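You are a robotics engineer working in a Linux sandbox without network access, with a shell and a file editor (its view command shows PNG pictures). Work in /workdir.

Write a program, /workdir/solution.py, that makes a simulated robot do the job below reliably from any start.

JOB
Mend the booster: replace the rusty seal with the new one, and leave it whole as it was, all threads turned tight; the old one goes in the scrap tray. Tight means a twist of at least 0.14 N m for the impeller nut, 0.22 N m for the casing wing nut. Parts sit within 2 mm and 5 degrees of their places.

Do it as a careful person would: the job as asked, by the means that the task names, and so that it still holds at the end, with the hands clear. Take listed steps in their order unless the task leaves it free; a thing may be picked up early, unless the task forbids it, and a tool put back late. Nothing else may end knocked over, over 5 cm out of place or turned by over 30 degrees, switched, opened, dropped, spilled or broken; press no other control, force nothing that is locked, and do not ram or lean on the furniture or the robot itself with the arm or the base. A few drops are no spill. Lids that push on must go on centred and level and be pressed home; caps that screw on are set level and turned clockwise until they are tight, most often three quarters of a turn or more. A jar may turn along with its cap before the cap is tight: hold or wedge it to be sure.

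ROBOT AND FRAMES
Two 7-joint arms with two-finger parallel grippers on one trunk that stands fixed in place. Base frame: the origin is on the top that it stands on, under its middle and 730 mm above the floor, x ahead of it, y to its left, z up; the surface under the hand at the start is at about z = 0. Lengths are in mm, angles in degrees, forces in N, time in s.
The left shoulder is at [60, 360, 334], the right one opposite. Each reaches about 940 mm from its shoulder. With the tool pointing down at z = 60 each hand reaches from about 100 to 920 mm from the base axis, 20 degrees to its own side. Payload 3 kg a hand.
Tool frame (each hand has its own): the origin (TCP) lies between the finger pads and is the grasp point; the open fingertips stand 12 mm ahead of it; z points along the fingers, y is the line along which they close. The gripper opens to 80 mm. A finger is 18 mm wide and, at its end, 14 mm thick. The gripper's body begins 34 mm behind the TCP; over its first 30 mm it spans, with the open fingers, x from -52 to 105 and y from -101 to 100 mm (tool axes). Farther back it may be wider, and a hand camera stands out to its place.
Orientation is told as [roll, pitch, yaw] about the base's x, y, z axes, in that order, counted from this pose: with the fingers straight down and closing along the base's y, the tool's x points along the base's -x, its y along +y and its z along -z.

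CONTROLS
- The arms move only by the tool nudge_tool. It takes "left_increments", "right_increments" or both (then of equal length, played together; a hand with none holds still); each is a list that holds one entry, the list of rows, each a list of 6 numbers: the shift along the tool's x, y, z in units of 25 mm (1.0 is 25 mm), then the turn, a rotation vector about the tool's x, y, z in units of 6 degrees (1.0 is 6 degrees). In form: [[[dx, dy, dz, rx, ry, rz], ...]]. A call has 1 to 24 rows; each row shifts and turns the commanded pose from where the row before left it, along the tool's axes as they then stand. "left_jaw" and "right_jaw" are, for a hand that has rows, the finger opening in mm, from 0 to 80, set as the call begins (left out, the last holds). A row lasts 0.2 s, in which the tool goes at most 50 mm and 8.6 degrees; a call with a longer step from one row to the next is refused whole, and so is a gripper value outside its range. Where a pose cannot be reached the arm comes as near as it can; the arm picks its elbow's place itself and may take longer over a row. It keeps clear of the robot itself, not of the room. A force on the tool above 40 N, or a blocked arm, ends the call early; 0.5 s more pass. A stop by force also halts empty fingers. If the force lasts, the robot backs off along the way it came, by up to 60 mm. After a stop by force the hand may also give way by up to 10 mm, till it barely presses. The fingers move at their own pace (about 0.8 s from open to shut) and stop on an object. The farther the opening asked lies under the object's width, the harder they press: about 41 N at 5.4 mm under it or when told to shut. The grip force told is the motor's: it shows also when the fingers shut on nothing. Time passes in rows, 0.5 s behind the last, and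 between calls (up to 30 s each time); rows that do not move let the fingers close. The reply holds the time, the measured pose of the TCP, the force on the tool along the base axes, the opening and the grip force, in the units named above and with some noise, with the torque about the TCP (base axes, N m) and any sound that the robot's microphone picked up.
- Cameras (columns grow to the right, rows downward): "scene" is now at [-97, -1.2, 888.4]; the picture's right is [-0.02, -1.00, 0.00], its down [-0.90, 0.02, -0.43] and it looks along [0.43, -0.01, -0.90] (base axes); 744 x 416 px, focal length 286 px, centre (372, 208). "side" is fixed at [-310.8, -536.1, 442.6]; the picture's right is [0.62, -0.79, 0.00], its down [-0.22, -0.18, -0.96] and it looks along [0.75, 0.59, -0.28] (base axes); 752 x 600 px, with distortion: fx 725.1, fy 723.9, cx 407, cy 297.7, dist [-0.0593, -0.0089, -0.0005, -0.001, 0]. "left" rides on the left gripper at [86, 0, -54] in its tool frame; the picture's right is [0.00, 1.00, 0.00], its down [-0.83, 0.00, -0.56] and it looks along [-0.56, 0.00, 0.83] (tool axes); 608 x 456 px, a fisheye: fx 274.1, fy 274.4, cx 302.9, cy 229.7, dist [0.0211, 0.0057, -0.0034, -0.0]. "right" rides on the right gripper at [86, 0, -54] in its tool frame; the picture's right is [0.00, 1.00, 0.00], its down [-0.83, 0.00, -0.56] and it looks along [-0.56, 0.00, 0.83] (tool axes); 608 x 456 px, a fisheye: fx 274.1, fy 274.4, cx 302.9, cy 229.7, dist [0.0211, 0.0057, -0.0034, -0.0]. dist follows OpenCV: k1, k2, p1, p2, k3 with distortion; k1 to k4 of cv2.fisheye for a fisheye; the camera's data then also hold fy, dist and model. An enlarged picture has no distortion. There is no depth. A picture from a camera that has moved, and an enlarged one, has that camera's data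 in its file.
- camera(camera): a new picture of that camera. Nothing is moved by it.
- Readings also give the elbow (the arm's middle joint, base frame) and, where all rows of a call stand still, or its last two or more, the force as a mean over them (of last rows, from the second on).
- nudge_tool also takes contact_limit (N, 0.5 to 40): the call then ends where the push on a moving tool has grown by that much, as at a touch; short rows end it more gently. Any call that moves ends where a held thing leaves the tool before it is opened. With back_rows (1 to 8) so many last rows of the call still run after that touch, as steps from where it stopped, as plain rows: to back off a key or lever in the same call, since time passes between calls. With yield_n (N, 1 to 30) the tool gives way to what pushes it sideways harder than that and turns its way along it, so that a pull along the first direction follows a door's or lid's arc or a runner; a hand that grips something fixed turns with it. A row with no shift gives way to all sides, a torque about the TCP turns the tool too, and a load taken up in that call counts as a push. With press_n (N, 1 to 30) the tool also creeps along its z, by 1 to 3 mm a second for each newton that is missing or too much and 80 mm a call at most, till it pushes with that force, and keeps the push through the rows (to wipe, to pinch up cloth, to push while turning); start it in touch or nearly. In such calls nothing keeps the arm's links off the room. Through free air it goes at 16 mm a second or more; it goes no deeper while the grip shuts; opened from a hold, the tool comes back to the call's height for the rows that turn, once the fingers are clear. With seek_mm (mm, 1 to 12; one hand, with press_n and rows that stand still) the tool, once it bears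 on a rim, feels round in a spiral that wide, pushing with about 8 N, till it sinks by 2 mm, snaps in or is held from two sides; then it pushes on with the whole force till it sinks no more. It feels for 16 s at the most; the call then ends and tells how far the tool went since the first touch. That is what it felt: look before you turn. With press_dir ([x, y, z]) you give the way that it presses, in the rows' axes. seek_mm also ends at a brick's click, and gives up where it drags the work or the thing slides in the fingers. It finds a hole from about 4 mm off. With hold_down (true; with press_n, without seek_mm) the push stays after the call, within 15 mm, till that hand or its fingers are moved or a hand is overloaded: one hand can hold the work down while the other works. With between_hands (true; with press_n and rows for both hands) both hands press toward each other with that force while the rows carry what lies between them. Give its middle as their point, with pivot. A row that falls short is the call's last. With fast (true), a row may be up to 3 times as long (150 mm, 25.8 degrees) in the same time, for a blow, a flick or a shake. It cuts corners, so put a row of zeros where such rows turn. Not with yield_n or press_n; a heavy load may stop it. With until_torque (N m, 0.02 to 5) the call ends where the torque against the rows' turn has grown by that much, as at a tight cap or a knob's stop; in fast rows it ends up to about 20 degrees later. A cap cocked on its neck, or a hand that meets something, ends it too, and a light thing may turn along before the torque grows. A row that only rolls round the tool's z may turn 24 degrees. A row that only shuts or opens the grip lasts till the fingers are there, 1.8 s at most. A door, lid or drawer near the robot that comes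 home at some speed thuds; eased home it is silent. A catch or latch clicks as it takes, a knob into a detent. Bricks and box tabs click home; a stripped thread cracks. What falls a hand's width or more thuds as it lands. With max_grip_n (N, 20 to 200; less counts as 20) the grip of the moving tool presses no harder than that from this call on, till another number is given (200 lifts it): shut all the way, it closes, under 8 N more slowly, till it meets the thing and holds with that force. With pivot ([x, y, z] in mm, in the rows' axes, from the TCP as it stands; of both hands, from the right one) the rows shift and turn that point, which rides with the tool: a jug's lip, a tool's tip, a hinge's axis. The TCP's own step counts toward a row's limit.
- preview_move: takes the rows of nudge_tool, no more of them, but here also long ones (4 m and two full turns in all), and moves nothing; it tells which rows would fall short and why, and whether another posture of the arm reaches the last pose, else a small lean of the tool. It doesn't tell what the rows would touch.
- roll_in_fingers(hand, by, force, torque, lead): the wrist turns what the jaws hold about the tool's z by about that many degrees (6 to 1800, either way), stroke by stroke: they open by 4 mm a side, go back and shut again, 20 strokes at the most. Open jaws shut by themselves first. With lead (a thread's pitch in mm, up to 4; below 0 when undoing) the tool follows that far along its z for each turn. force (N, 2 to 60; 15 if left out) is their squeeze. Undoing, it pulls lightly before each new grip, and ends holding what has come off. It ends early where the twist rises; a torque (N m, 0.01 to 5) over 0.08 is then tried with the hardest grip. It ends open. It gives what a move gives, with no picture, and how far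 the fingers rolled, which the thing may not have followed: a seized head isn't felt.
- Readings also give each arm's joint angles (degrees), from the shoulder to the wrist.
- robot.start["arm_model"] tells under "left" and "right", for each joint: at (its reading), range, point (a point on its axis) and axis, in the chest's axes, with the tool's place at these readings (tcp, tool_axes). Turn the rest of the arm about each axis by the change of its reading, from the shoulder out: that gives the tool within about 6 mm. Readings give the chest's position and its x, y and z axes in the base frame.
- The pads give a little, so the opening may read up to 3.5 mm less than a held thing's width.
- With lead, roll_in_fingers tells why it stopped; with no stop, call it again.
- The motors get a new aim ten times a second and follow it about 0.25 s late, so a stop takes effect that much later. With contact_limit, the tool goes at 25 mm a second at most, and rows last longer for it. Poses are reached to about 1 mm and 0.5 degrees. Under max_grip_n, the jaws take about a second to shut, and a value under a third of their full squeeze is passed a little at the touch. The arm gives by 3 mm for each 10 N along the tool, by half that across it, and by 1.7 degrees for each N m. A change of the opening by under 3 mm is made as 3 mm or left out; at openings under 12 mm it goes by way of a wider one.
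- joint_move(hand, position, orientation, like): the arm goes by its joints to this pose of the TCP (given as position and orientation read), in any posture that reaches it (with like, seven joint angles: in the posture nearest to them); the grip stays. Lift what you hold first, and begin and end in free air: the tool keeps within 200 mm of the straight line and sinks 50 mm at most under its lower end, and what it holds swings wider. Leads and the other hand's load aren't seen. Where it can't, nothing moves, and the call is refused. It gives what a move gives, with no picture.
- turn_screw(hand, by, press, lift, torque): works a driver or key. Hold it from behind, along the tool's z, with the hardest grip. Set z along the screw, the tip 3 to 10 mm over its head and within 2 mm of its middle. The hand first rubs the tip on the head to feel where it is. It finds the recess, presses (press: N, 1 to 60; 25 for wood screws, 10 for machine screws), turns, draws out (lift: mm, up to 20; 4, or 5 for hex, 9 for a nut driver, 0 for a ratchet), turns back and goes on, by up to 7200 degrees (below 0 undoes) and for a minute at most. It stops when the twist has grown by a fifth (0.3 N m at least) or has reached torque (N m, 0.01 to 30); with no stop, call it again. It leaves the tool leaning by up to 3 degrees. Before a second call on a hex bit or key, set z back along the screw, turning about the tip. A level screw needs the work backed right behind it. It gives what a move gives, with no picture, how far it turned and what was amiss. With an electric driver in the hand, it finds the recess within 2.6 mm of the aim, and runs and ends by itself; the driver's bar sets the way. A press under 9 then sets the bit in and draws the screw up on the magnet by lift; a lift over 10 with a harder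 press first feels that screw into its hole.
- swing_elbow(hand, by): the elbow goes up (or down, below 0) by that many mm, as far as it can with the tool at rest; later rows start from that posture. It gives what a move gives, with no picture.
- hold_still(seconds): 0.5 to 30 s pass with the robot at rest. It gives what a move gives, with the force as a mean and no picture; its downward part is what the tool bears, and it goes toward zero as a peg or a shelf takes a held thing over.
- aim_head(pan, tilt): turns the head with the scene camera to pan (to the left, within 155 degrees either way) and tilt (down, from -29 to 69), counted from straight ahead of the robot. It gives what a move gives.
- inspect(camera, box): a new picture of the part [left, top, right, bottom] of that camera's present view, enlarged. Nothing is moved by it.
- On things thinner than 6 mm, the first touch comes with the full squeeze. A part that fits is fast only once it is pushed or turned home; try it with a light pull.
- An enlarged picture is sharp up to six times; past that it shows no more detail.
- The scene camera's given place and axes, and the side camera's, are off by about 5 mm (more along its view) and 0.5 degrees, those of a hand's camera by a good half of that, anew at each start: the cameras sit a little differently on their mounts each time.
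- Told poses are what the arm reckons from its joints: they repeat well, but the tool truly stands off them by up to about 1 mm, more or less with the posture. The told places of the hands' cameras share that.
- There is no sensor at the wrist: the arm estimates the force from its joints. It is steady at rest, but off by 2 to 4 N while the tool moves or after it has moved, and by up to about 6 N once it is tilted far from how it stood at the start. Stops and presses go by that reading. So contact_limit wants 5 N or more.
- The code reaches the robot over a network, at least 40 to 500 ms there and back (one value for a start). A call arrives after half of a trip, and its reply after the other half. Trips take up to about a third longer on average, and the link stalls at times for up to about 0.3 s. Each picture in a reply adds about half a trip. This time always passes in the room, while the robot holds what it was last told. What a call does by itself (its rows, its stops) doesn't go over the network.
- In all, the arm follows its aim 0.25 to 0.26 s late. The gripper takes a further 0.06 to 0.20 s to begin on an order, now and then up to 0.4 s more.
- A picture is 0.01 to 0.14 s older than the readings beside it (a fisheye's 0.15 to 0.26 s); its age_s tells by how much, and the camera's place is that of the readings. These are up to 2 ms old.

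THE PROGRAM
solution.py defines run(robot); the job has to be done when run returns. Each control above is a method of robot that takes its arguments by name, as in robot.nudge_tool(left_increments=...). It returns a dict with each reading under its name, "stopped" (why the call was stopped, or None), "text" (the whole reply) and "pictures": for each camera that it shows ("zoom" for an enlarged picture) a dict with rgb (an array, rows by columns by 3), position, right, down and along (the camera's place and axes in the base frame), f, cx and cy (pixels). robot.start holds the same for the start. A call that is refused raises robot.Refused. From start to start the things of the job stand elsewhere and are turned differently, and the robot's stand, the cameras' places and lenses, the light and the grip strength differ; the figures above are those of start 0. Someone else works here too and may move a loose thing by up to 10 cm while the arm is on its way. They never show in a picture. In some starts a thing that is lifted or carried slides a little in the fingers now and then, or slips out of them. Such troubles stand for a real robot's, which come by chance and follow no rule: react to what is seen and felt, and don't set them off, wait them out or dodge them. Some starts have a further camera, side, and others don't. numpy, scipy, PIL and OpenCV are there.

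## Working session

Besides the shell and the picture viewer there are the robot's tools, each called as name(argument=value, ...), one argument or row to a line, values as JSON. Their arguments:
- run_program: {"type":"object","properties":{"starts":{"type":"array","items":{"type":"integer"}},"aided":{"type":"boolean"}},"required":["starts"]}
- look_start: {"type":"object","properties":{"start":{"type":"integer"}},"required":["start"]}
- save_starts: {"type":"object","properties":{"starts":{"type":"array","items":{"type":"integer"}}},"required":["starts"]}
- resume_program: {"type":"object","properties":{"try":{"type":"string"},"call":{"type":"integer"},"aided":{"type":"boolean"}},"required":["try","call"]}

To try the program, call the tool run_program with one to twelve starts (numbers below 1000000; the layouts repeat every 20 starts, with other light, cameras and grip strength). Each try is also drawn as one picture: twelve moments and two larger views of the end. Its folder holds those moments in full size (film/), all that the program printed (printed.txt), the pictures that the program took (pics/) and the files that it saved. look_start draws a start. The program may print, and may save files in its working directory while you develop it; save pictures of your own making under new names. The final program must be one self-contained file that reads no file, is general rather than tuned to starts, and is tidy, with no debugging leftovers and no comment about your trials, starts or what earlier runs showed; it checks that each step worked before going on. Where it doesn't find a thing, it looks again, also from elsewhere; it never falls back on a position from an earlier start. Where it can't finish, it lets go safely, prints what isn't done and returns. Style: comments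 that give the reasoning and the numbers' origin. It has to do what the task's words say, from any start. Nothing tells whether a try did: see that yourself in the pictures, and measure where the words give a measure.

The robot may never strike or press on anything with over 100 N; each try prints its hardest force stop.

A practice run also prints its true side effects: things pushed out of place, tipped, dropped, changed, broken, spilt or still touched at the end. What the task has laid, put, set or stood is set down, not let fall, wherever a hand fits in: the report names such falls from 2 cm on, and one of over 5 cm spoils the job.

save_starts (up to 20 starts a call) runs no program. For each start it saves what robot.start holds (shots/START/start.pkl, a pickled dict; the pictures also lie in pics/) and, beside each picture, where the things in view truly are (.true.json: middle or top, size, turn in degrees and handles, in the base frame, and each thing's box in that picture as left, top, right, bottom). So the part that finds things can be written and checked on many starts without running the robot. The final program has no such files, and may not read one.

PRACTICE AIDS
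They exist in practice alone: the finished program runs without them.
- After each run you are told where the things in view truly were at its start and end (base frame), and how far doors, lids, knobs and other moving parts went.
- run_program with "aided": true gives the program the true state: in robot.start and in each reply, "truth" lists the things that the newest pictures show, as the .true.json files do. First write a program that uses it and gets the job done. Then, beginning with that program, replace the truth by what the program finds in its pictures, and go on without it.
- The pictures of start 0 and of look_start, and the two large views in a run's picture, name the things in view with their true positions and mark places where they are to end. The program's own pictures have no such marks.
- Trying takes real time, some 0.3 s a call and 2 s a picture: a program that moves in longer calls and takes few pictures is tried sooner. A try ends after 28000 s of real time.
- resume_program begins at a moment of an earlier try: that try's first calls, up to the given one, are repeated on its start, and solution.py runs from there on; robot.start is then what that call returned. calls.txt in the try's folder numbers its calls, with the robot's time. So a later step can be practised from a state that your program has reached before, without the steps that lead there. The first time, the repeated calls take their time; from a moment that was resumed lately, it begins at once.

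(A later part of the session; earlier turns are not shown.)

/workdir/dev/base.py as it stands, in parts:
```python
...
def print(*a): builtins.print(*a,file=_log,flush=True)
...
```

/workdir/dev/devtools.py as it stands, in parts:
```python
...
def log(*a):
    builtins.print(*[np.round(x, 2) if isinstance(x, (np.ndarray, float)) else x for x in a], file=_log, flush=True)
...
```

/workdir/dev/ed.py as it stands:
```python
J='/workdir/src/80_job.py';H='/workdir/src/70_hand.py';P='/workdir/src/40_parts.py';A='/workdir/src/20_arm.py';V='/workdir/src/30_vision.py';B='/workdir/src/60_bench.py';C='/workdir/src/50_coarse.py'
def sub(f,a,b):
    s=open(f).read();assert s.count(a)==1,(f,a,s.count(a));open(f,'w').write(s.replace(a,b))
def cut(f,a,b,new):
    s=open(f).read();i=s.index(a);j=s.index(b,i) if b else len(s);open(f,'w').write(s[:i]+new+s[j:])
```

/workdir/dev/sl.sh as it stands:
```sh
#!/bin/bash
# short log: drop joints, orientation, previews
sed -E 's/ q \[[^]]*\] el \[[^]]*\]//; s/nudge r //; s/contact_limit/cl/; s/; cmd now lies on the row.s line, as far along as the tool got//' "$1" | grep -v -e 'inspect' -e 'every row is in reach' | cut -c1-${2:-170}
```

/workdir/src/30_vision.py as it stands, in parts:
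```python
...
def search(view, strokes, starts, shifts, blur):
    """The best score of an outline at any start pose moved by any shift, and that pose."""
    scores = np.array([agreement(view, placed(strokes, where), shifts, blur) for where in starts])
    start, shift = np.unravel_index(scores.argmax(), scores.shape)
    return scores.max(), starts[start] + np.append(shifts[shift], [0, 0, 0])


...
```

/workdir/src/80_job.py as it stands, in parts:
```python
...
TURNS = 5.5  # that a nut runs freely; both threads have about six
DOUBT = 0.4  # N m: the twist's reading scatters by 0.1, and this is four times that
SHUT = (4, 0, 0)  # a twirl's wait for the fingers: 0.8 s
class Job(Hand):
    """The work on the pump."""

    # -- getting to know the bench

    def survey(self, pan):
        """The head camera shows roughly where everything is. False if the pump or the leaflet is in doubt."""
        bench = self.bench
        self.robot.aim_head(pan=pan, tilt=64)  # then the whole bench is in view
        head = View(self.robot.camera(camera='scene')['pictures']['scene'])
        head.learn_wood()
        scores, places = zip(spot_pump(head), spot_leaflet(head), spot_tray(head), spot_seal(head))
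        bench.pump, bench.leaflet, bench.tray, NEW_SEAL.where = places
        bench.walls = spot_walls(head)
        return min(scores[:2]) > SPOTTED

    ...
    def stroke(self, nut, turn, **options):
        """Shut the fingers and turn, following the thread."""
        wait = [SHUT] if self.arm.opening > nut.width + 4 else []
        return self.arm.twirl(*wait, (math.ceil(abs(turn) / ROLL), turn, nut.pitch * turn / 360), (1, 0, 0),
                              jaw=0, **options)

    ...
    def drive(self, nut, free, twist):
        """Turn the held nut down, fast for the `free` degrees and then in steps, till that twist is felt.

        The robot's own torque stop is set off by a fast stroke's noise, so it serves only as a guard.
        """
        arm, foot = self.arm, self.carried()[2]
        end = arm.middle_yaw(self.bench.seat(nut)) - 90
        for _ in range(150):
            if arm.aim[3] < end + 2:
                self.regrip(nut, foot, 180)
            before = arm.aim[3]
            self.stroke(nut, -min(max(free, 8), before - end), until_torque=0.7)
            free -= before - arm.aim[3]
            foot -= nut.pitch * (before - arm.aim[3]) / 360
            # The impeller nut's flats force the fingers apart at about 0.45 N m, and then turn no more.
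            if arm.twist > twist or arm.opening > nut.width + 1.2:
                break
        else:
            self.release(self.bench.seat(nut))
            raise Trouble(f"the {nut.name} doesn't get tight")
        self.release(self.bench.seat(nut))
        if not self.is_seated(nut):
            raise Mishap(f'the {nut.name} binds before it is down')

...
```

run_program(
  starts=[460,461,462,463,464,465,466,467,471,472,475,478],
  aided=true,
)

```text
start 460: the program ran to its end; ended at 1311 s after 837 calls; force stops 0; side effects: none; picture: runs/059_start460/film.png
truly, at the start (base frame, mm): new seal middle [329.0, 146.0, 8.0], turned -34.0 degrees; closed pump impeller middle [305.0, 40.0, 113.0], turned -90.0 degrees; blue booster casing middle [293.0, 40.0, 116.0], turned -90.0 degrees; impeller nut middle [305.0, 40.0, 125.0], turned -90.0 degrees; casing wing nut middle [305.0, 98.0, 137.0], turned -90.0 degrees; casing wing nut middle [305.0, -18.0, 137.0], turned -90.0 degrees; scrap tray top [281.0, -105.0, 4.0], turned 35.0 degrees; booster pump leaflet middle [537.0, 45.0, 133.0], turned -99.0 degrees
truly, at the end (base frame, mm): new seal middle [305.0, 40.0, 90.0], turned 51.0 degrees; closed pump impeller middle [305.0, 40.0, 113.0], turned -89.0 degrees; blue booster casing middle [294.0, 40.0, 116.0], turned -90.0 degrees; impeller nut middle [305.0, 40.0, 125.0], turned 83.0 degrees; casing wing nut middle [305.0, 98.0, 137.0], turned 66.0 degrees; casing wing nut middle [305.0, -18.0, 137.0], turned -92.0 degrees; rusty seal middle [283.0, -105.0, 12.0], turned -86.0 degrees; scrap tray top [281.0, -105.0, 4.0], turned 35.0 degrees; scrap tray middle [281.0, -105.0, 13.0], turned 35.0 degrees; booster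 pump leaflet middle [537.0, 45.0, 133.0], turned -99.0 degrees
The booster is mended.

start 461: the program ran to its end; ended at 1755 s after 1106 calls; force stops 0; side effects: none; picture: runs/059_start461/film.png
truly, at the start (base frame, mm): new seal middle [380.0, -133.0, 8.0], turned 30.0 degrees; blue booster casing middle [293.0, -10.0, 116.0], turned -90.0 degrees; impeller nut middle [305.0, -10.0, 125.0], turned -90.0 degrees; casing wing nut middle [305.0, 48.0, 137.0], turned -90.0 degrees; casing wing nut middle [305.0, -68.0, 137.0], turned -90.0 degrees; scrap tray top [285.0, -210.0, 4.0], turned -90.0 degrees; booster pump leaflet middle [581.0, 29.0, 133.0], turned -96.0 degrees; cream cooling fan middle [425.0, -635.0, 10.0], turned -90.0 degrees
truly, at the end (base frame, mm): new seal middle [305.0, -10.0, 90.0], turned 9.0 degrees; blue booster casing middle [294.0, -10.0, 116.0], turned -90.0 degrees; impeller nut middle [305.0, -10.0, 125.0], turned 87.0 degrees; casing wing nut middle [305.0, 48.0, 137.0], turned -125.0 degrees; casing wing nut middle [305.0, -68.0, 137.0], turned -50.0 degrees; rusty seal middle [285.0, -210.0, 12.0], turned 0.0 degrees; scrap tray top [285.0, -210.0, 4.0], turned -90.0 degrees; scrap tray middle [285.0, -210.0, 13.0], turned -90.0 degrees; booster pump leaflet middle [581.0, 29.0, 133.0], turned -96.0 degrees
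Trying again: the left wing nut slipped out of the fingers.
salvage left wing nut tilt 0 lean 0 (0,) 131
Trying again: the impeller has slid in the fingers.
Trying again: the impeller slipped out of the fingers.
salvage impeller tilt 178 lean 35 (-55, 24) 560
salvage impeller tilt 90 lean 24 (-55,) 621
Trying again: the impeller slipped out of the fingers.
salvage impeller tilt 90 lean 35 (-45,) 682
The booster is mended.

start 462: the program ran to its end; ended at 1363 s after 834 calls; force stops 0; side effects: none; picture: runs/059_start462/film.png
truly, at the start (base frame, mm): new seal middle [169.0, 206.0, 8.0], turned 99.0 degrees; blue booster casing middle [293.0, 40.0, 116.0], turned -90.0 degrees; impeller nut middle [305.0, 40.0, 125.0], turned -90.0 degrees; casing wing nut middle [305.0, 98.0, 137.0], turned -90.0 degrees; casing wing nut middle [305.0, -18.0, 137.0], turned -90.0 degrees; scrap tray top [285.0, -160.0, 4.0], turned -90.0 degrees; booster pump leaflet middle [586.0, -82.0, 133.0], turned -85.0 degrees
truly, at the end (base frame, mm): new seal middle [305.0, 40.0, 90.0], turned 63.0 degrees; blue booster casing middle [294.0, 40.0, 116.0], turned -90.0 degrees; impeller nut middle [305.0, 40.0, 125.0], turned 88.0 degrees; casing wing nut middle [305.0, 98.0, 137.0], turned 55.0 degrees; casing wing nut middle [305.0, -18.0, 137.0], turned -86.0 degrees; rusty seal middle [296.0, -159.0, 12.0], turned -150.0 degrees; scrap tray top [285.0, -160.0, 4.0], turned -90.0 degrees; scrap tray middle [285.0, -160.0, 13.0], turned -90.0 degrees; booster pump leaflet middle [586.0, -82.0, 133.0], turned -85.0 degrees
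Trying again: the left wing nut has slid in the fingers.
The booster is mended.

start 463: the program ran to its end; ended at 1276 s after 784 calls; force stops 0; side effects: none; picture: runs/059_start463/film.png
truly, at the start (base frame, mm): new seal middle [279.0, 171.0, 8.0], turned 50.0 degrees; blue booster casing middle [243.0, -10.0, 116.0], turned -90.0 degrees; impeller nut middle [255.0, -10.0, 125.0], turned -90.0 degrees; casing wing nut middle [255.0, 48.0, 137.0], turned -90.0 degrees; casing wing nut middle [255.0, -68.0, 137.0], turned -90.0 degrees; scrap tray top [235.0, -210.0, 4.0], turned -90.0 degrees; booster pump leaflet middle [495.0, 82.0, 133.0], turned -110.0 degrees
truly, at the end (base frame, mm): new seal middle [255.0, -10.0, 90.0], turned 25.0 degrees; blue booster casing middle [244.0, -10.0, 116.0], turned -90.0 degrees; impeller nut middle [255.0, -10.0, 125.0], turned 93.0 degrees; casing wing nut middle [255.0, 48.0, 137.0], turned 68.0 degrees; casing wing nut middle [255.0, -68.0, 137.0], turned -60.0 degrees; rusty seal middle [238.0, -208.0, 12.0], turned 45.0 degrees; scrap tray top [235.0, -210.0, 4.0], turned -90.0 degrees; scrap tray middle [235.0, -210.0, 13.0], turned -90.0 degrees; booster pump leaflet middle [495.0, 82.0, 133.0], turned -110.0 degrees
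The booster is mended.

start 464: the program ran to its end; ended at 1522 s after 878 calls; force stops 1, the hardest at 40 N; side effects: none; picture: runs/059_start464/film.png
truly, at the start (base frame, mm): new seal middle [143.0, 265.0, 8.0], turned 28.0 degrees; blue booster casing middle [293.0, 40.0, 116.0], turned -90.0 degrees; impeller nut middle [305.0, 40.0, 125.0], turned -90.0 degrees; casing wing nut middle [305.0, 98.0, 137.0], turned -90.0 degrees; casing wing nut middle [305.0, -18.0, 137.0], turned -90.0 degrees; scrap tray top [285.0, -160.0, 4.0], turned -90.0 degrees; booster pump leaflet middle [545.0, 5.0, 133.0], turned -95.0 degrees
truly, at the end (base frame, mm): new seal middle [305.0, 40.0, 90.0], turned 4.0 degrees; blue booster casing middle [294.0, 40.0, 116.0], turned -90.0 degrees; impeller nut middle [305.0, 40.0, 125.0], turned 90.0 degrees; casing wing nut middle [305.0, 98.0, 137.0], turned 68.0 degrees; casing wing nut middle [305.0, -18.0, 137.0], turned -110.0 degrees; rusty seal middle [296.0, -159.0, 12.0], turned -150.0 degrees; scrap tray top [285.0, -160.0, 4.0], turned -90.0 degrees; scrap tray middle [285.0, -160.0, 13.0], turned -90.0 degrees; booster pump leaflet middle [545.0, 5.0, 133.0], turned -95.0 degrees
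The booster is mended.

start 465: the program ran to its end; ended at 1693 s after 852 calls; force stops 0; side effects: none; picture: runs/059_start465/film.png
truly, at the start (base frame, mm): new seal middle [183.0, 200.0, 8.0], turned 169.0 degrees; blue booster casing middle [244.0, 90.0, 116.0], turned -90.0 degrees; impeller nut middle [255.0, 90.0, 125.0], turned -90.0 degrees; casing wing nut middle [255.0, 148.0, 137.0], turned -90.0 degrees; casing wing nut middle [255.0, 32.0, 137.0], turned -90.0 degrees; scrap tray top [303.0, -55.0, 4.0], turned 18.0 degrees; booster pump leaflet middle [528.0, 169.0, 133.0], turned -82.0 degrees
truly, at the end (base frame, mm): new seal middle [255.0, 90.0, 90.0], turned -81.0 degrees; blue booster casing middle [244.0, 90.0, 116.0], turned -91.0 degrees; casing wing nut middle [255.0, 148.0, 137.0], turned 62.0 degrees; casing wing nut middle [255.0, 32.0, 137.0], turned -89.0 degrees; rusty seal middle [305.0, -56.0, 12.0], turned -88.0 degrees; scrap tray top [303.0, -55.0, 4.0], turned 18.0 degrees; scrap tray middle [303.0, -55.0, 13.0], turned 18.0 degrees; booster pump leaflet middle [528.0, 169.0, 133.0], turned -82.0 degrees
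Trying again: the casing has slid in the fingers.
The booster is mended.

start 466: the program ran to its end; ended at 1315 s after 819 calls; force stops 0; side effects: none; picture: runs/059_start466/film.png
truly, at the start (base frame, mm): new seal middle [276.0, 75.0, 8.0], turned 51.0 degrees; closed pump impeller middle [305.0, -60.0, 113.0], turned -90.0 degrees; blue booster casing middle [293.0, -60.0, 116.0], turned -90.0 degrees; impeller nut middle [305.0, -60.0, 125.0], turned -90.0 degrees; casing wing nut middle [305.0, -2.0, 137.0], turned -90.0 degrees; casing wing nut middle [305.0, -118.0, 137.0], turned -90.0 degrees; scrap tray top [188.0, -80.0, 4.0], turned 82.0 degrees; booster pump leaflet middle [596.0, 4.0, 133.0], turned -90.0 degrees
truly, at the end (base frame, mm): new seal middle [305.0, -60.0, 90.0], turned -5.0 degrees; closed pump impeller middle [305.0, -60.0, 113.0], turned -89.0 degrees; blue booster casing middle [294.0, -60.0, 116.0], turned -90.0 degrees; impeller nut middle [305.0, -60.0, 125.0], turned 82.0 degrees; casing wing nut middle [305.0, -2.0, 137.0], turned 51.0 degrees; casing wing nut middle [305.0, -118.0, 137.0], turned -79.0 degrees; rusty seal middle [186.0, -79.0, 12.0], turned -39.0 degrees; scrap tray top [188.0, -80.0, 4.0], turned 82.0 degrees; scrap tray middle [188.0, -80.0, 13.0], turned 82.0 degrees
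The booster is mended.

start 467: the program ran to its end; ended at 1417 s after 969 calls; force stops 0; side effects: none; picture: runs/059_start467/film.png
truly, at the start (base frame, mm): new seal middle [116.0, 212.0, 8.0], turned -98.0 degrees; blue booster casing middle [193.0, 90.0, 116.0], turned -90.0 degrees; casing wing nut middle [205.0, 148.0, 137.0], turned -90.0 degrees; casing wing nut middle [205.0, 32.0, 137.0], turned -90.0 degrees; scrap tray top [208.0, -55.0, 4.0], turned -126.0 degrees; booster pump leaflet middle [483.0, -28.0, 133.0], turned -93.0 degrees
truly, at the end (base frame, mm): new seal middle [205.0, 90.0, 90.0], turned -101.0 degrees; blue booster casing middle [194.0, 90.0, 116.0], turned -90.0 degrees; casing wing nut middle [205.0, 148.0, 137.0], turned 72.0 degrees; casing wing nut middle [205.0, 32.0, 137.0], turned -24.0 degrees; rusty seal middle [209.0, -54.0, 12.0], turned -68.0 degrees; scrap tray top [208.0, -55.0, 4.0], turned -126.0 degrees; scrap tray middle [208.0, -55.0, 13.0], turned -126.0 degrees; booster pump leaflet middle [483.0, -28.0, 133.0], turned -93.0 degrees
The booster is mended.

start 471: the program ran to its end; ended at 1474 s after 808 calls; force stops 0; side effects: none; picture: runs/059_start471/film.png
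truly, at the start (base frame, mm): new seal middle [138.0, -4.0, 8.0], turned 173.0 degrees; blue booster casing middle [293.0, 40.0, 116.0], turned -90.0 degrees; impeller nut middle [305.0, 40.0, 125.0], turned -90.0 degrees; casing wing nut middle [305.0, 98.0, 137.0], turned -90.0 degrees; casing wing nut middle [305.0, -18.0, 137.0], turned -90.0 degrees; scrap tray top [256.0, -85.0, 4.0], turned -173.0 degrees; booster pump leaflet middle [503.0, -89.0, 133.0], turned -92.0 degrees
truly, at the end (base frame, mm): new seal middle [305.0, 40.0, 90.0], turned 102.0 degrees; blue booster casing middle [294.0, 40.0, 116.0], turned -91.0 degrees; impeller nut middle [305.0, 40.0, 125.0], turned 89.0 degrees; casing wing nut middle [305.0, 98.0, 137.0], turned 38.0 degrees; casing wing nut middle [305.0, -18.0, 137.0], turned -78.0 degrees; rusty seal middle [256.0, -85.0, 12.0], turned -83.0 degrees; scrap tray top [256.0, -85.0, 4.0], turned -173.0 degrees; scrap tray middle [256.0, -85.0, 13.0], turned -173.0 degrees; booster pump leaflet middle [503.0, -89.0, 133.0], turned -92.0 degrees
The booster is mended.

start 472: the program ran to its end; ended at 1794 s after 962 calls; force stops 0; side effects: none; picture: runs/059_start472/film.png
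truly, at the start (base frame, mm): new seal middle [105.0, 128.0, 8.0], turned -45.0 degrees; blue booster casing middle [244.0, 90.0, 116.0], turned -90.0 degrees; impeller nut middle [255.0, 90.0, 125.0], turned -90.0 degrees; casing wing nut middle [255.0, 148.0, 137.0], turned -90.0 degrees; casing wing nut middle [255.0, 32.0, 137.0], turned -90.0 degrees; scrap tray top [238.0, -51.0, 4.0], turned 12.0 degrees; booster pump leaflet middle [465.0, -4.0, 133.0], turned -84.0 degrees
truly, at the end (base frame, mm): new seal middle [255.0, 90.0, 90.0], turned -84.0 degrees; blue booster casing middle [244.0, 90.0, 116.0], turned -90.0 degrees; impeller nut middle [255.0, 90.0, 125.0], turned 98.0 degrees; casing wing nut middle [255.0, 148.0, 137.0], turned -93.0 degrees; casing wing nut middle [255.0, 32.0, 137.0], turned -169.0 degrees; rusty seal middle [239.0, -52.0, 12.0], turned -77.0 degrees; scrap tray top [238.0, -51.0, 4.0], turned 12.0 degrees; scrap tray middle [238.0, -51.0, 13.0], turned 12.0 degrees; booster pump leaflet middle [465.0, -4.0, 133.0], turned -84.0 degrees
Trying again: the casing has slid in the fingers.
Trying again: the casing has slid in the fingers.
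The booster is mended.

start 475: the program ran to its end; ended at 1528 s after 857 calls; force stops 0; side effects: none; picture: runs/059_start475/film.png
truly, at the start (base frame, mm): new seal middle [82.0, 62.0, 8.0], turned 88.0 degrees; blue booster casing middle [294.0, 40.0, 116.0], turned -90.0 degrees; impeller nut middle [305.0, 40.0, 125.0], turned -90.0 degrees; casing wing nut middle [305.0, 98.0, 137.0], turned -90.0 degrees; casing wing nut middle [305.0, -18.0, 137.0], turned -90.0 degrees; scrap tray top [271.0, -99.0, 4.0], turned -144.0 degrees; booster pump leaflet middle [488.0, 70.0, 133.0], turned -92.0 degrees
truly, at the end (base frame, mm): new seal middle [305.0, 40.0, 90.0], turned -33.0 degrees; blue booster casing middle [294.0, 40.0, 116.0], turned -90.0 degrees; impeller nut middle [305.0, 40.0, 125.0], turned 90.0 degrees; casing wing nut middle [305.0, 98.0, 137.0], turned 57.0 degrees; casing wing nut middle [305.0, -18.0, 137.0], turned -68.0 degrees; rusty seal middle [273.0, -99.0, 12.0], turned -75.0 degrees; scrap tray top [271.0, -99.0, 4.0], turned -144.0 degrees; scrap tray middle [271.0, -99.0, 13.0], turned -144.0 degrees; booster pump leaflet middle [488.0, 70.0, 133.0], turned -92.0 degrees
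Trying again: the right wing nut has slid in the fingers.
The booster is mended.

start 478: the program ran to its end; ended at 1379 s after 814 calls; force stops 0; side effects: none; picture: runs/059_start478/film.png
truly, at the start (base frame, mm): new seal middle [103.0, 55.0, 8.0], turned 4.0 degrees; closed pump impeller middle [255.0, -10.0, 113.0], turned -90.0 degrees; blue booster casing middle [243.0, -10.0, 116.0], turned -90.0 degrees; impeller nut middle [255.0, -10.0, 125.0], turned -90.0 degrees; casing wing nut middle [255.0, 48.0, 137.0], turned -90.0 degrees; casing wing nut middle [255.0, -68.0, 137.0], turned -90.0 degrees; scrap tray top [235.0, -210.0, 4.0], turned -90.0 degrees; booster pump leaflet middle [538.0, -27.0, 133.0], turned -82.0 degrees
truly, at the end (base frame, mm): new seal middle [255.0, -10.0, 90.0], turned -81.0 degrees; closed pump impeller middle [255.0, -10.0, 113.0], turned -89.0 degrees; blue booster casing middle [244.0, -10.0, 116.0], turned -90.0 degrees; impeller nut middle [255.0, -10.0, 125.0], turned 93.0 degrees; casing wing nut middle [255.0, 48.0, 137.0], turned 19.0 degrees; casing wing nut middle [255.0, -68.0, 137.0], turned 43.0 degrees; rusty seal middle [238.0, -207.0, 12.0], turned 45.0 degrees; scrap tray top [235.0, -210.0, 4.0], turned -90.0 degrees; scrap tray middle [235.0, -210.0, 13.0], turned -90.0 degrees; booster pump leaflet middle [538.0, -27.0, 133.0], turned -82.0 degrees
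The booster is mended.
```

```bash
cd /workdir; grep -hoiE "(sound|heard|microphone)[^|]{0,60}" runs/05[89]_*/log.txt | sed 's/[0-9.]\+/N/g' | sort | uniq -c | sort -rn | head; grep -A1 "FIT held casing" runs/059_start472/log.txt runs/059_start465/log.txt | cut -c1-220; cat dev/tw.py | head -30
```

```text
      3 heard: thud
runs/059_start472/log.txt:FIT held casing [253.36  89.3  143.4    0.36   0.     0.  ] share 1.00 guess [0. 0. 0. 0. 0. 0.] true [254.3  89.2 139.    1.    2.    0. ]
runs/059_start472/log.txt-SLIDE True
--
runs/059_start472/log.txt:FIT held casing [253.41  89.3  144.1    0.25   0.     0.  ] share 1.00 guess [0. 0. 0. 0. 0. 0.] true [254.3  90.  139.    0.    2.    0. ]
runs/059_start472/log.txt-SLIDE True
--
runs/059_start472/log.txt:FIT held casing [255.08  90.2  144.4   -0.1    0.     0.  ] share 0.00 guess [0. 0. 0. 0. 0. 0.] true [255.3  90.  144.    0.    0.    0. ]
runs/059_start472/log.txt-SLIDE False
--
runs/059_start465/log.txt:FIT held casing [257.1   89.6  143.7   -0.29   0.     0.  ] share 1.00 guess [0. 0. 0. 0. 0. 0.] true [257.3  90.2 139.    1.    2.    0. ]
runs/059_start465/log.txt-SLIDE True
--
runs/059_start465/log.txt:FIT held casing [254.27  89.3  143.3   -0.03   0.     0.  ] share 0.00 guess [0. 0. 0. 0. 0. 0.] true [253.3  89.  143.    0.    1.    0. ]
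runs/059_start465/log.txt-SLIDE False
import re,sys,glob,numpy as np
free={'hex':[],'wing':[]}
for d in sorted(sum([glob.glob('/workdir/runs/'+p) for p in sys.argv[1:]],[])):
    step=None;seq=[]
    def flush():
        if seq and step:
            k='hex' if 'impeller nut' in step else 'wing'
            free[k]+= [m for n,m,o,y,g in seq[:-1] if n>=9]
            tail=[(m,o) for n,m,o,y,g in seq if n<9]
            print(d[-8:],step[:24].ljust(24),'g%.0f'%seq[-1][4],'fast',sum(n>=9 for n,*_ in seq),'slow',len(tail),' '.join('%.2f'%m for m,o in [(s[1],s[2]) for s in seq][-7:]),'| op',' '.join('%.1f'%s[2] for s in seq[-3:]))
    for l in open(d+'/log.txt'):
        if l.startswith('STEP') or l.startswith('PRINT'):
            flush();seq=[]
            if l.startswith('STEP'): step=' '.join(l.split()[1:-1])
        m=re.search(r'nudge r (\d+) until_torque.*?\] \[[^,]*,[^,]*, ([-\d.]+)\] F .* Mz ([-\d.]+) op ([\d.]+) g ([\d.]+)',l)
        if m: seq.append((int(m[1]),float(m[3]),float(m[4]),float(m[2]),float(m[5])))
    flush()
for k,v in free.items(): print(k,len(v),np.mean(v).round(3),np.std(v).round(3),np.sort(v)[-5:])
```

```bash
cd /workdir && python3 dev/tw.py '059_*' | cut -c1-130
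```

```text
start460 install impeller nut     g45 fast 10 slow 25 0.20 0.08 0.11 0.26 0.35 0.34 0.62 | op 18.4 18.4 18.5
start460 install right wing nut   g45 fast 10 slow 46 0.18 0.34 0.24 0.18 0.22 0.26 0.44 | op 14.6 14.6 14.6
start460 install left wing nut    g45 fast 10 slow 26 0.54 0.55 0.47 0.42 0.28 0.53 0.69 | op 14.8 14.8 14.8
start460 tighten right wing nut   g45 fast 0 slow 5 0.00 0.34 0.11 0.47 0.72 | op 14.2 14.8 14.9
start460 tighten left wing nut    g45 fast 0 slow 6 -0.02 0.13 0.27 0.50 0.61 0.73 | op 14.6 14.8 14.9
start461 install impeller nut     g31 fast 10 slow 25 -0.14 -0.06 -0.12 -0.07 0.09 0.05 0.26 | op 18.4 18.7 19.8
start461 install right wing nut   g31 fast 10 slow 41 0.14 0.22 0.26 0.35 0.34 0.38 0.53 | op 15.1 15.1 15.1
start461 install left wing nut    g30 fast 10 slow 30 0.20 0.28 0.39 0.20 0.39 0.55 0.87 | op 14.8 15.5 16.9
start461 tighten right wing nut   g31 fast 0 slow 5 0.03 0.16 0.13 0.39 0.70 | op 14.4 15.1 15.8
start461 tighten left wing nut    g31 fast 0 slow 6 -0.05 0.07 0.05 0.22 0.58 0.81 | op 14.8 15.5 17.6
start462 install impeller nut     g39 fast 10 slow 25 -0.20 -0.18 -0.12 0.10 0.30 0.22 0.28 | op 18.5 19.2 20.1
start462 install right wing nut   g39 fast 10 slow 46 0.00 0.24 0.22 0.17 0.10 0.20 0.48 | op 14.7 14.8 14.8
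start462 install left wing nut    g40 fast 10 slow 29 0.22 0.28 0.15 0.47 0.40 0.45 0.64 | op 14.8 14.8 14.8
start462 tighten right wing nut   g39 fast 0 slow 6 -0.09 0.07 -0.04 0.41 0.59 0.70 | op 14.8 15.2 15.3
start462 tighten left wing nut    g39 fast 0 slow 5 0.10 0.21 0.01 0.38 0.71 | op 14.3 14.8 15.3
start463 install impeller nut     g33 fast 10 slow 25 0.03 0.08 0.02 0.08 0.23 0.38 0.24 | op 18.3 18.7 19.9
start463 install right wing nut   g33 fast 10 slow 43 0.22 0.22 0.24 0.29 0.35 0.39 0.45 | op 14.8 14.8 14.8
start463 install left wing nut    g33 fast 10 slow 27 0.45 0.45 0.53 0.53 0.59 0.50 0.87 | op 14.8 14.8 15.2
start463 tighten right wing nut   g33 fast 0 slow 5 0.31 0.23 0.17 0.58 0.71 | op 14.4 14.8 15.2
start463 tighten left wing nut    g33 fast 0 slow 6 0.20 0.08 0.15 0.20 0.41 0.75 | op 14.8 15.2 15.2
start464 install impeller nut     g36 fast 10 slow 25 -0.05 -0.21 0.14 0.09 0.19 0.19 0.14 | op 18.5 19.4 20.4
start464 install right wing nut   g36 fast 10 slow 49 0.19 0.17 0.24 0.34 0.31 0.39 0.45 | op 14.9 15.0 15.0
start464 install left wing nut    g36 fast 10 slow 29 0.34 0.37 0.40 0.30 0.39 0.49 1.00 | op 15.0 15.4 16.4
start464 tighten right wing nut   g36 fast 0 slow 6 -0.01 0.02 -0.02 0.45 0.61 0.96 | op 14.8 15.4 16.8
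start464 tighten left wing nut    g36 fast 0 slow 4 0.00 0.12 0.08 0.63 | op 14.4 14.4 14.9
start465 install impeller nut     g28 fast 10 slow 25 -0.11 -0.21 0.07 0.06 0.34 -0.02 -0.03 | op 18.5 19.1 20.0
start465 install right wing nut   g28 fast 10 slow 48 0.17 0.24 0.28 0.18 0.19 0.19 0.42 | op 15.2 15.4 15.4
start465 install left wing nut    g28 fast 10 slow 29 0.02 0.44 0.24 0.23 0.34 0.28 0.71 | op 15.2 15.2 15.4
start465 tighten right wing nut   g28 fast 0 slow 5 -0.12 -0.16 -0.03 0.20 0.72 | op 14.5 15.0 17.8
start465 tighten left wing nut    g28 fast 0 slow 6 -0.08 -0.10 -0.14 0.09 0.40 0.94 | op 15.0 15.4 18.7
start466 install impeller nut     g33 fast 10 slow 25 0.14 0.17 0.04 0.00 0.29 0.21 0.24 | op 18.5 18.7 19.7
start466 install right wing nut   g33 fast 10 slow 44 0.05 0.11 0.25 0.24 0.26 0.35 0.45 | op 14.9 14.9 15.1
start466 install left wing nut    g33 fast 10 slow 30 0.49 0.56 0.37 0.40 0.31 0.45 0.90 | op 14.9 15.3 15.8
start466 tighten right wing nut   g33 fast 0 slow 5 0.07 0.06 0.06 0.30 0.74 | op 14.5 14.9 15.5
start466 tighten left wing nut    g33 fast 0 slow 5 0.29 0.10 0.12 0.52 0.80 | op 14.5 14.9 15.3
start467 install impeller nut     g32 fast 10 slow 25 0.21 0.10 0.09 0.13 0.25 0.38 0.49 | op 18.5 18.7 19.8
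start467 install right wing nut   g32 fast 10 slow 40 0.25 0.20 0.34 0.30 0.38 0.39 0.49 | op 14.8 14.9 14.9
start467 install left wing nut    g32 fast 10 slow 24 0.35 0.53 0.29 0.40 0.40 0.54 0.69 | op 14.8 14.8 14.8
start467 tighten right wing nut   g31 fast 0 slow 5 0.36 0.16 0.37 0.58 1.09 | op 14.4 14.9 16.4
start467 tighten left wing nut    g32 fast 0 slow 8 0.13 0.19 0.47 0.42 0.42 0.52 0.74 | op 14.8 14.8 14.8
start471 install impeller nut     g34 fast 10 slow 25 0.01 -0.06 -0.02 0.35 0.35 0.39 0.26 | op 18.5 19.2 20.4
start471 install right wing nut   g34 fast 10 slow 45 0.20 0.26 0.28 0.26 0.37 0.37 0.52 | op 14.8 15.2 15.2
start471 install left wing nut    g34 fast 10 slow 33 0.38 0.49 0.43 0.27 0.30 0.45 0.66 | op 14.8 15.2 15.5
start471 tighten right wing nut   g34 fast 0 slow 6 0.00 0.11 0.18 0.54 0.52 0.71 | op 14.8 15.2 15.5
start471 tighten left wing nut    g33 fast 0 slow 5 -0.07 0.13 0.09 0.30 0.63 | op 14.4 14.8 15.2
start472 install impeller nut     g28 fast 10 slow 25 -0.29 -0.33 -0.19 -0.07 -0.08 -0.03 -0.04 | op 18.5 18.9 19.9
start472 install right wing nut   g29 fast 10 slow 79 0.16 0.11 0.16 0.09 0.09 0.29 0.41 | op 15.3 15.1 15.5
start472 install left wing nut    g29 fast 12 slow 24 0.45 0.43 0.51 0.54 0.61 0.50 0.74 | op 15.5 15.5 15.5
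start472 tighten right wing nut   g29 fast 0 slow 5 -0.27 -0.11 -0.19 0.24 0.77 | op 14.5 14.9 17.4
start472 tighten left wing nut    g29 fast 0 slow 9 -0.26 -0.03 -0.06 -0.16 0.11 0.57 0.80 | op 15.1 15.3 15.5
start475 install impeller nut     g34 fast 10 slow 25 -0.17 -0.08 0.03 0.11 0.08 0.21 0.22 | op 18.6 19.4 20.3
start475 install right wing nut   g34 fast 10 slow 44 0.12 0.12 0.24 0.28 0.38 0.40 0.41 | op 14.8 14.8 14.8
start475 install left wing nut    g34 fast 10 slow 30 0.39 0.35 0.29 0.46 0.39 0.53 0.88 | op 15.1 15.4 15.7
start475 tighten right wing nut   g34 fast 0 slow 5 -0.10 0.03 0.01 0.48 0.79 | op 14.5 14.8 15.9
start475 tighten left wing nut    g34 fast 0 slow 5 0.05 -0.02 0.08 0.58 0.73 | op 14.5 15.1 15.7
start478 install impeller nut     g36 fast 10 slow 24 0.24 0.33 0.25 0.17 0.35 0.20 0.30 | op 18.4 18.4 19.6
start478 install right wing nut   g35 fast 10 slow 14 0.33 0.37 0.27 0.30 0.28 0.29 0.41 | op 15.0 15.0 15.0
start478 install left wing nut    g35 fast 10 slow 33 0.11 0.19 0.32 0.29 0.38 0.47 0.64 | op 14.7 14.7 14.7
start478 tighten right wing nut   g35 fast 0 slow 17 0.17 0.28 0.10 0.32 0.35 0.41 0.67 | op 14.7 14.7 14.7
start478 tighten left wing nut    g35 fast 0 slow 4 0.35 0.31 0.16 0.72 | op 14.5 14.5 15.0
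hex 120 -0.012 0.133 [0.24 0.25 0.25 0.31 0.33]
wing 242 0.042 0.14 [0.31 0.32 0.32 0.36 0.37]
```

```bash
cd /workdir && cat > dev/tw2.py <<'E'
import re,sys,glob,numpy as np
for d in sorted(sum([glob.glob('/workdir/runs/'+p) for p in sys.argv[1:]],[])):
    S={};step=None
    for l in open(d+'/log.txt'):
        if l.startswith('STEP'): step=' '.join(l.split()[1:-1])
        m=re.search(r'nudge r (\d+) until_torque.*?\] \[[^,]*,[^,]*, ([-\d.]+)\] F .* Mz ([-\d.]+) op ([\d.]+) g ([\d.]+)',l)
        if m: S.setdefault(step,[]).append((int(m[1]),float(m[3]),float(m[4]),float(m[2]),float(m[5])))
    if 'tighten left wing nut' not in S: continue
    S={k:np.array(v) for k,v in S.items()}
    h=S['install impeller nut'];hs=h[h[:,0]<9];out='%s g%.0f hex fast %.2f slow %.2f sd %.2f rise %s'%(d[-3:],h[-1,4],h[h[:,0]>=9,1].mean(),hs[:-5,1].mean(),hs[:-5,1].std(),' '.join('%5.2f'%x for x in hs[-4:,1]-hs[:-5,1].mean()))
    for n in ('right','left'):
        w=S['install %s wing nut'%n];b=w[w[:,0]>=9,1][:10]
        out+=' | base %5.2f sd %.2f end %.2f'%(b.mean(),b.std(),S['tighten %s wing nut'%n][-1,1]-b.mean())
    print(out)
E
python3 dev/tw2.py '059_*' '058_*' '052_*' '050_*' | sort -k2,2
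```

```text
422 g26 hex fast 0.11 slow 0.14 sd 0.06 rise -0.01  0.12  0.20  0.26 | base  0.15 sd 0.06 end 0.53 | base  0.17 sd 0.11 end 0.60
432 g26 hex fast -0.04 slow -0.04 sd 0.05 rise -0.01  0.24  0.20  0.26 | base  0.01 sd 0.05 end 0.59 | base  0.06 sd 0.05 end 0.73
457 g28 hex fast 0.02 slow 0.01 sd 0.08 rise -0.10  0.34  0.19  0.16 | base  0.06 sd 0.07 end 0.56 | base  0.14 sd 0.12 end 0.70
459 g28 hex fast 0.07 slow 0.02 sd 0.06 rise  0.06  0.32  0.25  0.29 | base  0.11 sd 0.06 end 0.64 | base  0.16 sd 0.08 end 0.48
465 g28 hex fast -0.10 slow -0.15 sd 0.09 rise  0.21  0.49  0.13  0.12 | base -0.16 sd 0.10 end 0.88 | base -0.07 sd 0.12 end 1.01
472 g28 hex fast -0.23 slow -0.25 sd 0.07 rise  0.18  0.17  0.22  0.21 | base -0.20 sd 0.06 end 0.97 | base -0.06 sd 0.08 end 0.86
430 g29 hex fast -0.07 slow -0.13 sd 0.10 rise  0.05  0.14  0.33  0.40 | base -0.03 sd 0.08 end 0.81 | base -0.06 sd 0.11 end 1.14
414 g31 hex fast 0.14 slow 0.07 sd 0.08 rise  0.08  0.23  0.28  0.19 | base  0.13 sd 0.05 end 0.51 | base  0.12 sd 0.06 end 0.55
415 g31 hex fast -0.12 slow -0.09 sd 0.05 rise -0.07  0.07  0.28  0.26 | base -0.06 sd 0.07 end 0.83 | base  0.01 sd 0.04 end 0.87
447 g31 hex fast -0.05 slow -0.02 sd 0.06 rise  0.03  0.20  0.33  0.19 | base -0.00 sd 0.05 end 0.71 | base  0.08 sd 0.13 end 0.57
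454 g31 hex fast 0.07 slow 0.03 sd 0.06 rise -0.14  0.21  0.22  0.22 | base  0.13 sd 0.07 end 1.03 | base  0.13 sd 0.08 end 0.56
455 g31 hex fast 0.08 slow 0.10 sd 0.09 rise  0.10  0.11  0.18  0.20 | base  0.08 sd 0.07 end 0.70 | base  0.10 sd 0.05 end 0.61
461 g31 hex fast -0.06 slow -0.08 sd 0.06 rise  0.01  0.17  0.13  0.34 | base -0.02 sd 0.06 end 0.72 | base -0.01 sd 0.07 end 0.82
418 g32 hex fast 0.08 slow 0.09 sd 0.10 rise -0.06  0.28  0.16  0.27 | base  0.10 sd 0.06 end 0.80 | base  0.13 sd 0.11 end 0.76
467 g32 hex fast 0.10 slow 0.17 sd 0.07 rise -0.04  0.08  0.21  0.32 | base  0.21 sd 0.08 end 0.88 | base  0.26 sd 0.04 end 0.48
420 g33 hex fast 0.01 slow 0.04 sd 0.04 rise -0.00  0.37  0.31  0.16 | base  0.05 sd 0.04 end 0.81 | base  0.14 sd 0.10 end 0.53
429 g33 hex fast -0.03 slow -0.03 sd 0.09 rise -0.13 -0.07  0.34  0.58 | base  0.04 sd 0.09 end 0.83 | base -0.02 sd 0.08 end 0.72
463 g33 hex fast 0.07 slow 0.01 sd 0.06 rise  0.07  0.22  0.36  0.22 | base  0.14 sd 0.08 end 0.57 | base  0.17 sd 0.06 end 0.58
466 g33 hex fast -0.01 slow 0.05 sd 0.10 rise -0.05  0.24  0.16  0.19 | base  0.05 sd 0.06 end 0.69 | base  0.07 sd 0.10 end 0.73
450 g34 hex fast -0.06 slow -0.01 sd 0.09 rise  0.17  0.38  0.25  0.20 | base  0.12 sd 0.07 end 0.60 | base  0.14 sd 0.09 end 0.70
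471 g34 hex fast 0.00 slow 0.00 sd 0.06 rise  0.35  0.35  0.39  0.26 | base -0.02 sd 0.03 end 0.73 | base  0.02 sd 0.07 end 0.61
475 g34 hex fast -0.06 slow -0.04 sd 0.07 rise  0.15  0.12  0.25  0.26 | base -0.03 sd 0.05 end 0.82 | base  0.06 sd 0.10 end 0.67
444 g35 hex fast -0.08 slow -0.14 sd 0.06 rise -0.01  0.38  0.14  0.25 | base -0.07 sd 0.05 end 0.88 | base -0.01 sd 0.04 end 0.71
448 g35 hex fast -0.02 slow -0.04 sd 0.06 rise  0.28  0.23  0.17  0.33 | base  0.00 sd 0.05 end 0.74 | base  0.08 sd 0.09 end 0.67
412 g36 hex fast -0.11 slow -0.08 sd 0.07 rise -0.00  0.28  0.47  0.31 | base -0.04 sd 0.06 end 0.73 | base  0.05 sd 0.09 end 0.60
416 g36 hex fast 0.08 slow 0.07 sd 0.07 rise  0.28  0.28  0.12  0.07 | base  0.11 sd 0.10 end 0.96 | base  0.13 sd 0.05 end 0.97
425 g36 hex fast 0.01 slow -0.01 sd 0.10 rise  0.08  0.21  0.33  0.07 | base  0.06 sd 0.08 end 0.61 | base  0.12 sd 0.13 end 0.57
427 g36 hex fast 0.03 slow 0.01 sd 0.06 rise  0.27  0.34  0.28  0.12 | base  0.11 sd 0.06 end 0.61 | base  0.20 sd 0.11 end 0.46
464 g36 hex fast -0.07 slow -0.01 sd 0.08 rise  0.10  0.21  0.21  0.16 | base -0.03 sd 0.05 end 0.99 | base  0.12 sd 0.06 end 0.51
478 g36 hex fast 0.17 slow 0.20 sd 0.11 rise -0.03  0.15  0.00  0.10 | base  0.20 sd 0.10 end 0.48 | base  0.15 sd 0.10 end 0.57
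423 g37 hex fast -0.02 slow 0.00 sd 0.06 rise  0.32  0.21  0.37  0.26 | base  0.09 sd 0.04 end 0.71 | base  0.06 sd 0.05 end 0.59
449 g37 hex fast 0.02 slow 0.06 sd 0.06 rise  0.33  0.44  0.34  0.13 | base  0.07 sd 0.05 end 0.59 | base  0.17 sd 0.05 end 0.55
417 g38 hex fast -0.04 slow -0.11 sd 0.07 rise  0.14  0.37  0.31  0.59 | base -0.03 sd 0.05 end 0.90 | base -0.03 sd 0.10 end 0.72
413 g39 hex fast 0.07 slow 0.10 sd 0.07 rise  0.29  0.31  0.28  0.32 | base  0.13 sd 0.07 end 0.54 | base  0.19 sd 0.06 end 0.53
451 g39 hex fast -0.05 slow -0.06 sd 0.08 rise  0.31  0.33  0.37  0.23 | base  0.04 sd 0.09 end 0.68 | base  0.06 sd 0.13 end 0.59
456 g39 hex fast 0.07 slow 0.05 sd 0.04 rise  0.26  0.42  0.32  0.25 | base  0.12 sd 0.07 end 0.62 | base  0.09 sd 0.05 end 0.73
462 g39 hex fast -0.10 slow -0.09 sd 0.08 rise  0.19  0.39  0.31  0.37 | base -0.06 sd 0.10 end 0.76 | base -0.05 sd 0.10 end 0.76
421 g40 hex fast 0.17 slow 0.15 sd 0.08 rise  0.25  0.31  0.18  0.34 | base  0.17 sd 0.07 end 0.48 | base  0.22 sd 0.06 end 0.41
453 g40 hex fast 0.06 slow 0.06 sd 0.07 rise  0.09  0.20  0.40  0.13 | base  0.15 sd 0.10 end 0.59 | base  0.20 sd 0.09 end 0.45
419 g41 hex fast -0.01 slow -0.03 sd 0.08 rise  0.40  0.26  0.27  0.21 | base  0.03 sd 0.06 end 0.65 | base  0.02 sd 0.09 end 0.69
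435 g42 hex fast 0.06 slow 0.08 sd 0.05 rise  0.15  0.31  0.34  0.43 | base  0.10 sd 0.07 end 0.72 | base  0.15 sd 0.06 end 0.72
458 g42 hex fast 0.06 slow 0.03 sd 0.05 rise  0.19  0.18  0.24  0.25 | base  0.08 sd 0.08 end 0.59 | base  0.15 sd 0.04 end 0.64
460 g45 hex fast 0.14 slow 0.14 sd 0.10 rise  0.12  0.21  0.20  0.48 | base  0.09 sd 0.05 end 0.63 | base  0.13 sd 0.12 end 0.60
```

```bash
cd /workdir && python3 - <<'E'
import sys; sys.path.insert(0,'dev')
from ed import *
sub(J,"DOUBT = 0.4  # N m: the twist's reading scatters by 0.1, and this is four times that","DOUBT = 0.35  # N m: the twist's reading scatters by 0.07, and this is five times that")
sub(J,'''    """The work on the pump."""

''','''    """The work on the pump."""

    def __init__(self, robot):
        super().__init__(robot)
        self.idle = [0.0]  # what the twist reads while a nut runs freely; its zero is off by up to 0.3

''')
sub(J,'''            self.stroke(nut, -min(max(free, 8), before - end), until_torque=0.7)
            free -= before - arm.aim[3]
            foot -= nut.pitch * (before - arm.aim[3]) / 360
            # The impeller nut's flats force the fingers apart at about 0.45 N m, and then turn no more.
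            if arm.twist > twist or arm.opening > nut.width + 1.2:
''','''            if self.stroke(nut, -min(max(free, 8), before - end), until_torque=0.7) and free > 0:
                self.idle.append(arm.twist)
            free -= before - arm.aim[3]
            foot -= nut.pitch * (before - arm.aim[3]) / 360
            # A nut that forces the fingers apart is tight, too: even 25 N on flats 11 long take 0.27 N m.
            if arm.twist - np.median(self.idle[-10:]) > twist or arm.opening > nut.width + 1.2:
''')
E
bash dev/sl.sh runs/059_start472/log.txt 150 | awk '/STEP install right wing/{f=1} f' | grep -v "nudge\|swing" | sed -n '14,50p'
```

```text
  #703 t1308 7 cl=8 [331.4, 286.2, 14.7] [0.2, 0.0, 88.7] F [-1.4, -0.9, 0.7] Mz -0.07 op 38.9 g 0.0  
  #704 t1310 1 jaw=0.0 [331.2, 286.1, 14.4] [0.2, 0.0, 88.7] F [-1.4, -0.9, 0.6] Mz -0.06 op 14.9 g 28.7  
  #705 t1312 5  [331.5, 285.8, 164.2] [0.2, 0.1, 88.7] F [-0.8, 0.8, -0.3] Mz -0.2 op 14.9 g 29.4  
  #707 t1318 24  [255.0, 30.9, 163.9] [-0.2, 0.0, -111.7] F [0.1, -0.2, -0.1] Mz -0.1 op 14.9 g 29.4  
  #708 t1319 1  [254.9, 30.9, 163.7] [-0.2, 0.0, -111.2] F [0.2, 0.0, -0.3] Mz -0.16 op 14.9 g 29.4  
  #709 t1320 2  [254.8, 31.1, 157.1] [-0.2, 0.0, -111.2] F [0.0, 0.2, -0.1] Mz -0.09 op 14.9 g 28.9  
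FIT held right wing nut [254.97  31.54 142.7   68.69   0.     0.  ] share 0.00 guess [0. 0. 0. 0. 0. 0.] true [256.  32. 143.  69.   1.   0.]
SLIDE False
  #711 t1322 2  [255.1, 31.5, 152.5] [-0.2, 0.0, -111.2] F [-0.1, -0.1, 0.1] Mz -0.12 op 14.9 g 28.8  
  #712 t1324 2  [255.0, 31.5, 152.5] [-0.2, 0.0, -111.2] F [-0.3, 0.1, 0.1] Mz -0.12 op 14.9 g 28.8  
  #713 t1325 2  [253.9, 31.3, 152.3] [-0.2, 0.0, -111.2] F [0.0, 0.1, 0.1] Mz -0.09 op 14.9 g 28.3  
  #714 t1327 7 cl=6 [254.4, 31.1, 147.9] [-0.2, 0.0, -111.2] F [-0.1, 0.0, 0.7] Mz -0.13 op 14.9 g 29.4  6: TOUCH 
  #715 t1330 11 jaw=0.0 [255.2, 32.0, 147.0] [0.3, 0.0, 18.6] F [1.3, 3.3, -0.9] Mz -0.1 op 14.9 g 29.2  
  #716 t1332 3  [255.2, 32.0, 147.1] [0.3, 0.0, 18.7] F [3.0, 6.7, -8.9] Mz -0.07 op 14.9 g 29.0  
  #717 t1336 14 jaw=39.0 [254.7, 31.5, 146.8] [-0.1, 0.0, -161.4] F [-0.3, 0.4, 0.2] Mz -0.19 op 38.9 g 0.0  
  #718 t1340 13 until_torque=0.7 jaw=0.0 [254.4, 31.9, 146.5] [0.1, 0.0, 18.3] F [-0.8, -1.4, 3.2] Mz -0.18 op 14.9 g 29.5  
  #719 t1343 14 jaw=39.0 [254.2, 32.0, 146.1] [0.1, -0.1, -161.3] F [-0.5, -0.4, -0.4] Mz -0.14 op 38.9 g 0.0  
  #720 t1347 13 until_torque=0.7 jaw=0.0 [254.9, 32.0, 145.3] [0.1, -0.1, 18.7] F [0.2, 0.5, 1.0] Mz -0.23 op 14.9 g 29.5  
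  #721 t1351 14 jaw=39.0 [254.7, 31.6, 145.8] [0.0, -0.1, -161.3] F [0.2, 0.5, 0.5] Mz -0.24 op 38.9 g 0.2  
  #722 t1355 13 until_torque=0.7 jaw=0.0 [254.9, 32.0, 145.1] [0.0, -0.1, 18.7] F [-0.9, 0.9, 0.8] Mz -0.28 op 14.9 g 29.0  
  #723 t1359 14 jaw=39.0 [254.8, 31.7, 144.8] [0.0, -0.1, -161.4] F [-0.8, -0.4, -0.5] Mz -0.17 op 38.9 g 0.1  
  #724 t1362 13 until_torque=0.7 jaw=0.0 [254.6, 31.9, 144.8] [0.1, -0.1, 18.6] F [0.4, 0.6, -0.8] Mz -0.15 op 14.9 g 29.3  
  #725 t1366 14 jaw=39.0 [254.5, 32.0, 145.1] [0.1, -0.1, -161.5] F [-0.3, 0.5, 0.6] Mz 0.04 op 38.9 g 0.0  
  #726 t1370 13 until_torque=0.7 jaw=0.0 [254.6, 32.0, 144.8] [0.0, -0.2, 18.4] F [-0.5, -1.7, 4.0] Mz -0.21 op 14.7 g 28.8  
  #727 t1374 14 jaw=39.0 [254.6, 31.5, 143.7] [0.0, -0.1, -161.4] F [-0.8, 0.1, 0.3] Mz -0.2 op 38.9 g 0.0  
  #728 t1378 13 until_torque=0.7 jaw=0.0 [254.8, 31.9, 143.5] [0.3, -0.2, 18.4] F [-0.5, 3.4, -0.2] Mz -0.13 op 14.9 g 29.4  
  #729 t1381 14 jaw=39.0 [254.8, 31.7, 143.7] [-0.1, 0.0, -161.4] F [-0.2, 0.3, -0.2] Mz -0.05 op 38.9 g 0.1  
  #730 t1385 13 until_torque=0.7 jaw=0.0 [254.7, 31.9, 143.3] [0.1, 0.1, 18.4] F [-1.4, -1.0, -0.1] Mz -0.24 op 14.7 g 29.3  
  #731 t1389 14 jaw=39.0 [254.5, 31.8, 143.4] [0.0, -0.2, -161.2] F [-1.4, 0.2, -0.3] Mz -0.09 op 38.9 g 0.1  
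  #732 t1393 13 until_torque=0.7 jaw=0.0 [254.3, 31.9, 143.0] [0.0, 0.1, 18.6] F [-1.1, 1.3, 0.0] Mz -0.25 op 14.7 g 28.9  
  #733 t1397 14 jaw=39.0 [254.8, 31.7, 142.5] [0.0, -0.1, -161.1] F [-0.9, 0.2, 0.2] Mz -0.18 op 38.9 g 0.0  
  #734 t1400 13 until_torque=0.7 jaw=0.0 [254.3, 31.8, 141.8] [0.0, -0.1, 18.4] F [-5.0, 0.8, 0.5] Mz -0.09 op 14.9 g 29.2  
  #735 t1404 14 jaw=39.0 [254.7, 31.5, 142.8] [0.0, -0.1, -161.2] F [-1.0, -0.2, 0.2] Mz -0.2 op 38.9 g 0.0  
  #736 t1408 11 until_torque=0.7 jaw=0.0 [254.5, 31.9, 142.5] [-0.1, -0.1, 68.2] F [-1.3, -0.1, 2.9] Mz -0.24 op 14.7 g 28.8  
  #737 t1409 2 until_torque=0.7 jaw=0.0 [254.5, 31.9, 142.5] [-0.1, -0.1, 60.5] F [-0.6, -0.6, 2.4] Mz -0.13 op 14.7 g 29.9  
  #738 t1410 2 until_torque=0.7 jaw=0.0 [254.4, 31.9, 142.5] [0.0, -0.2, 52.5] F [0.4, 3.3, -0.2] Mz -0.14 op 14.7 g 28.7  
  #739 t1412 2 until_torque=0.7 jaw=0.0 [254.4, 31.9, 142.4] [0.1, -0.3, 44.6] F [-1.0, 3.9, 0.6] Mz -0.24 op 14.7 g 29.3  
```

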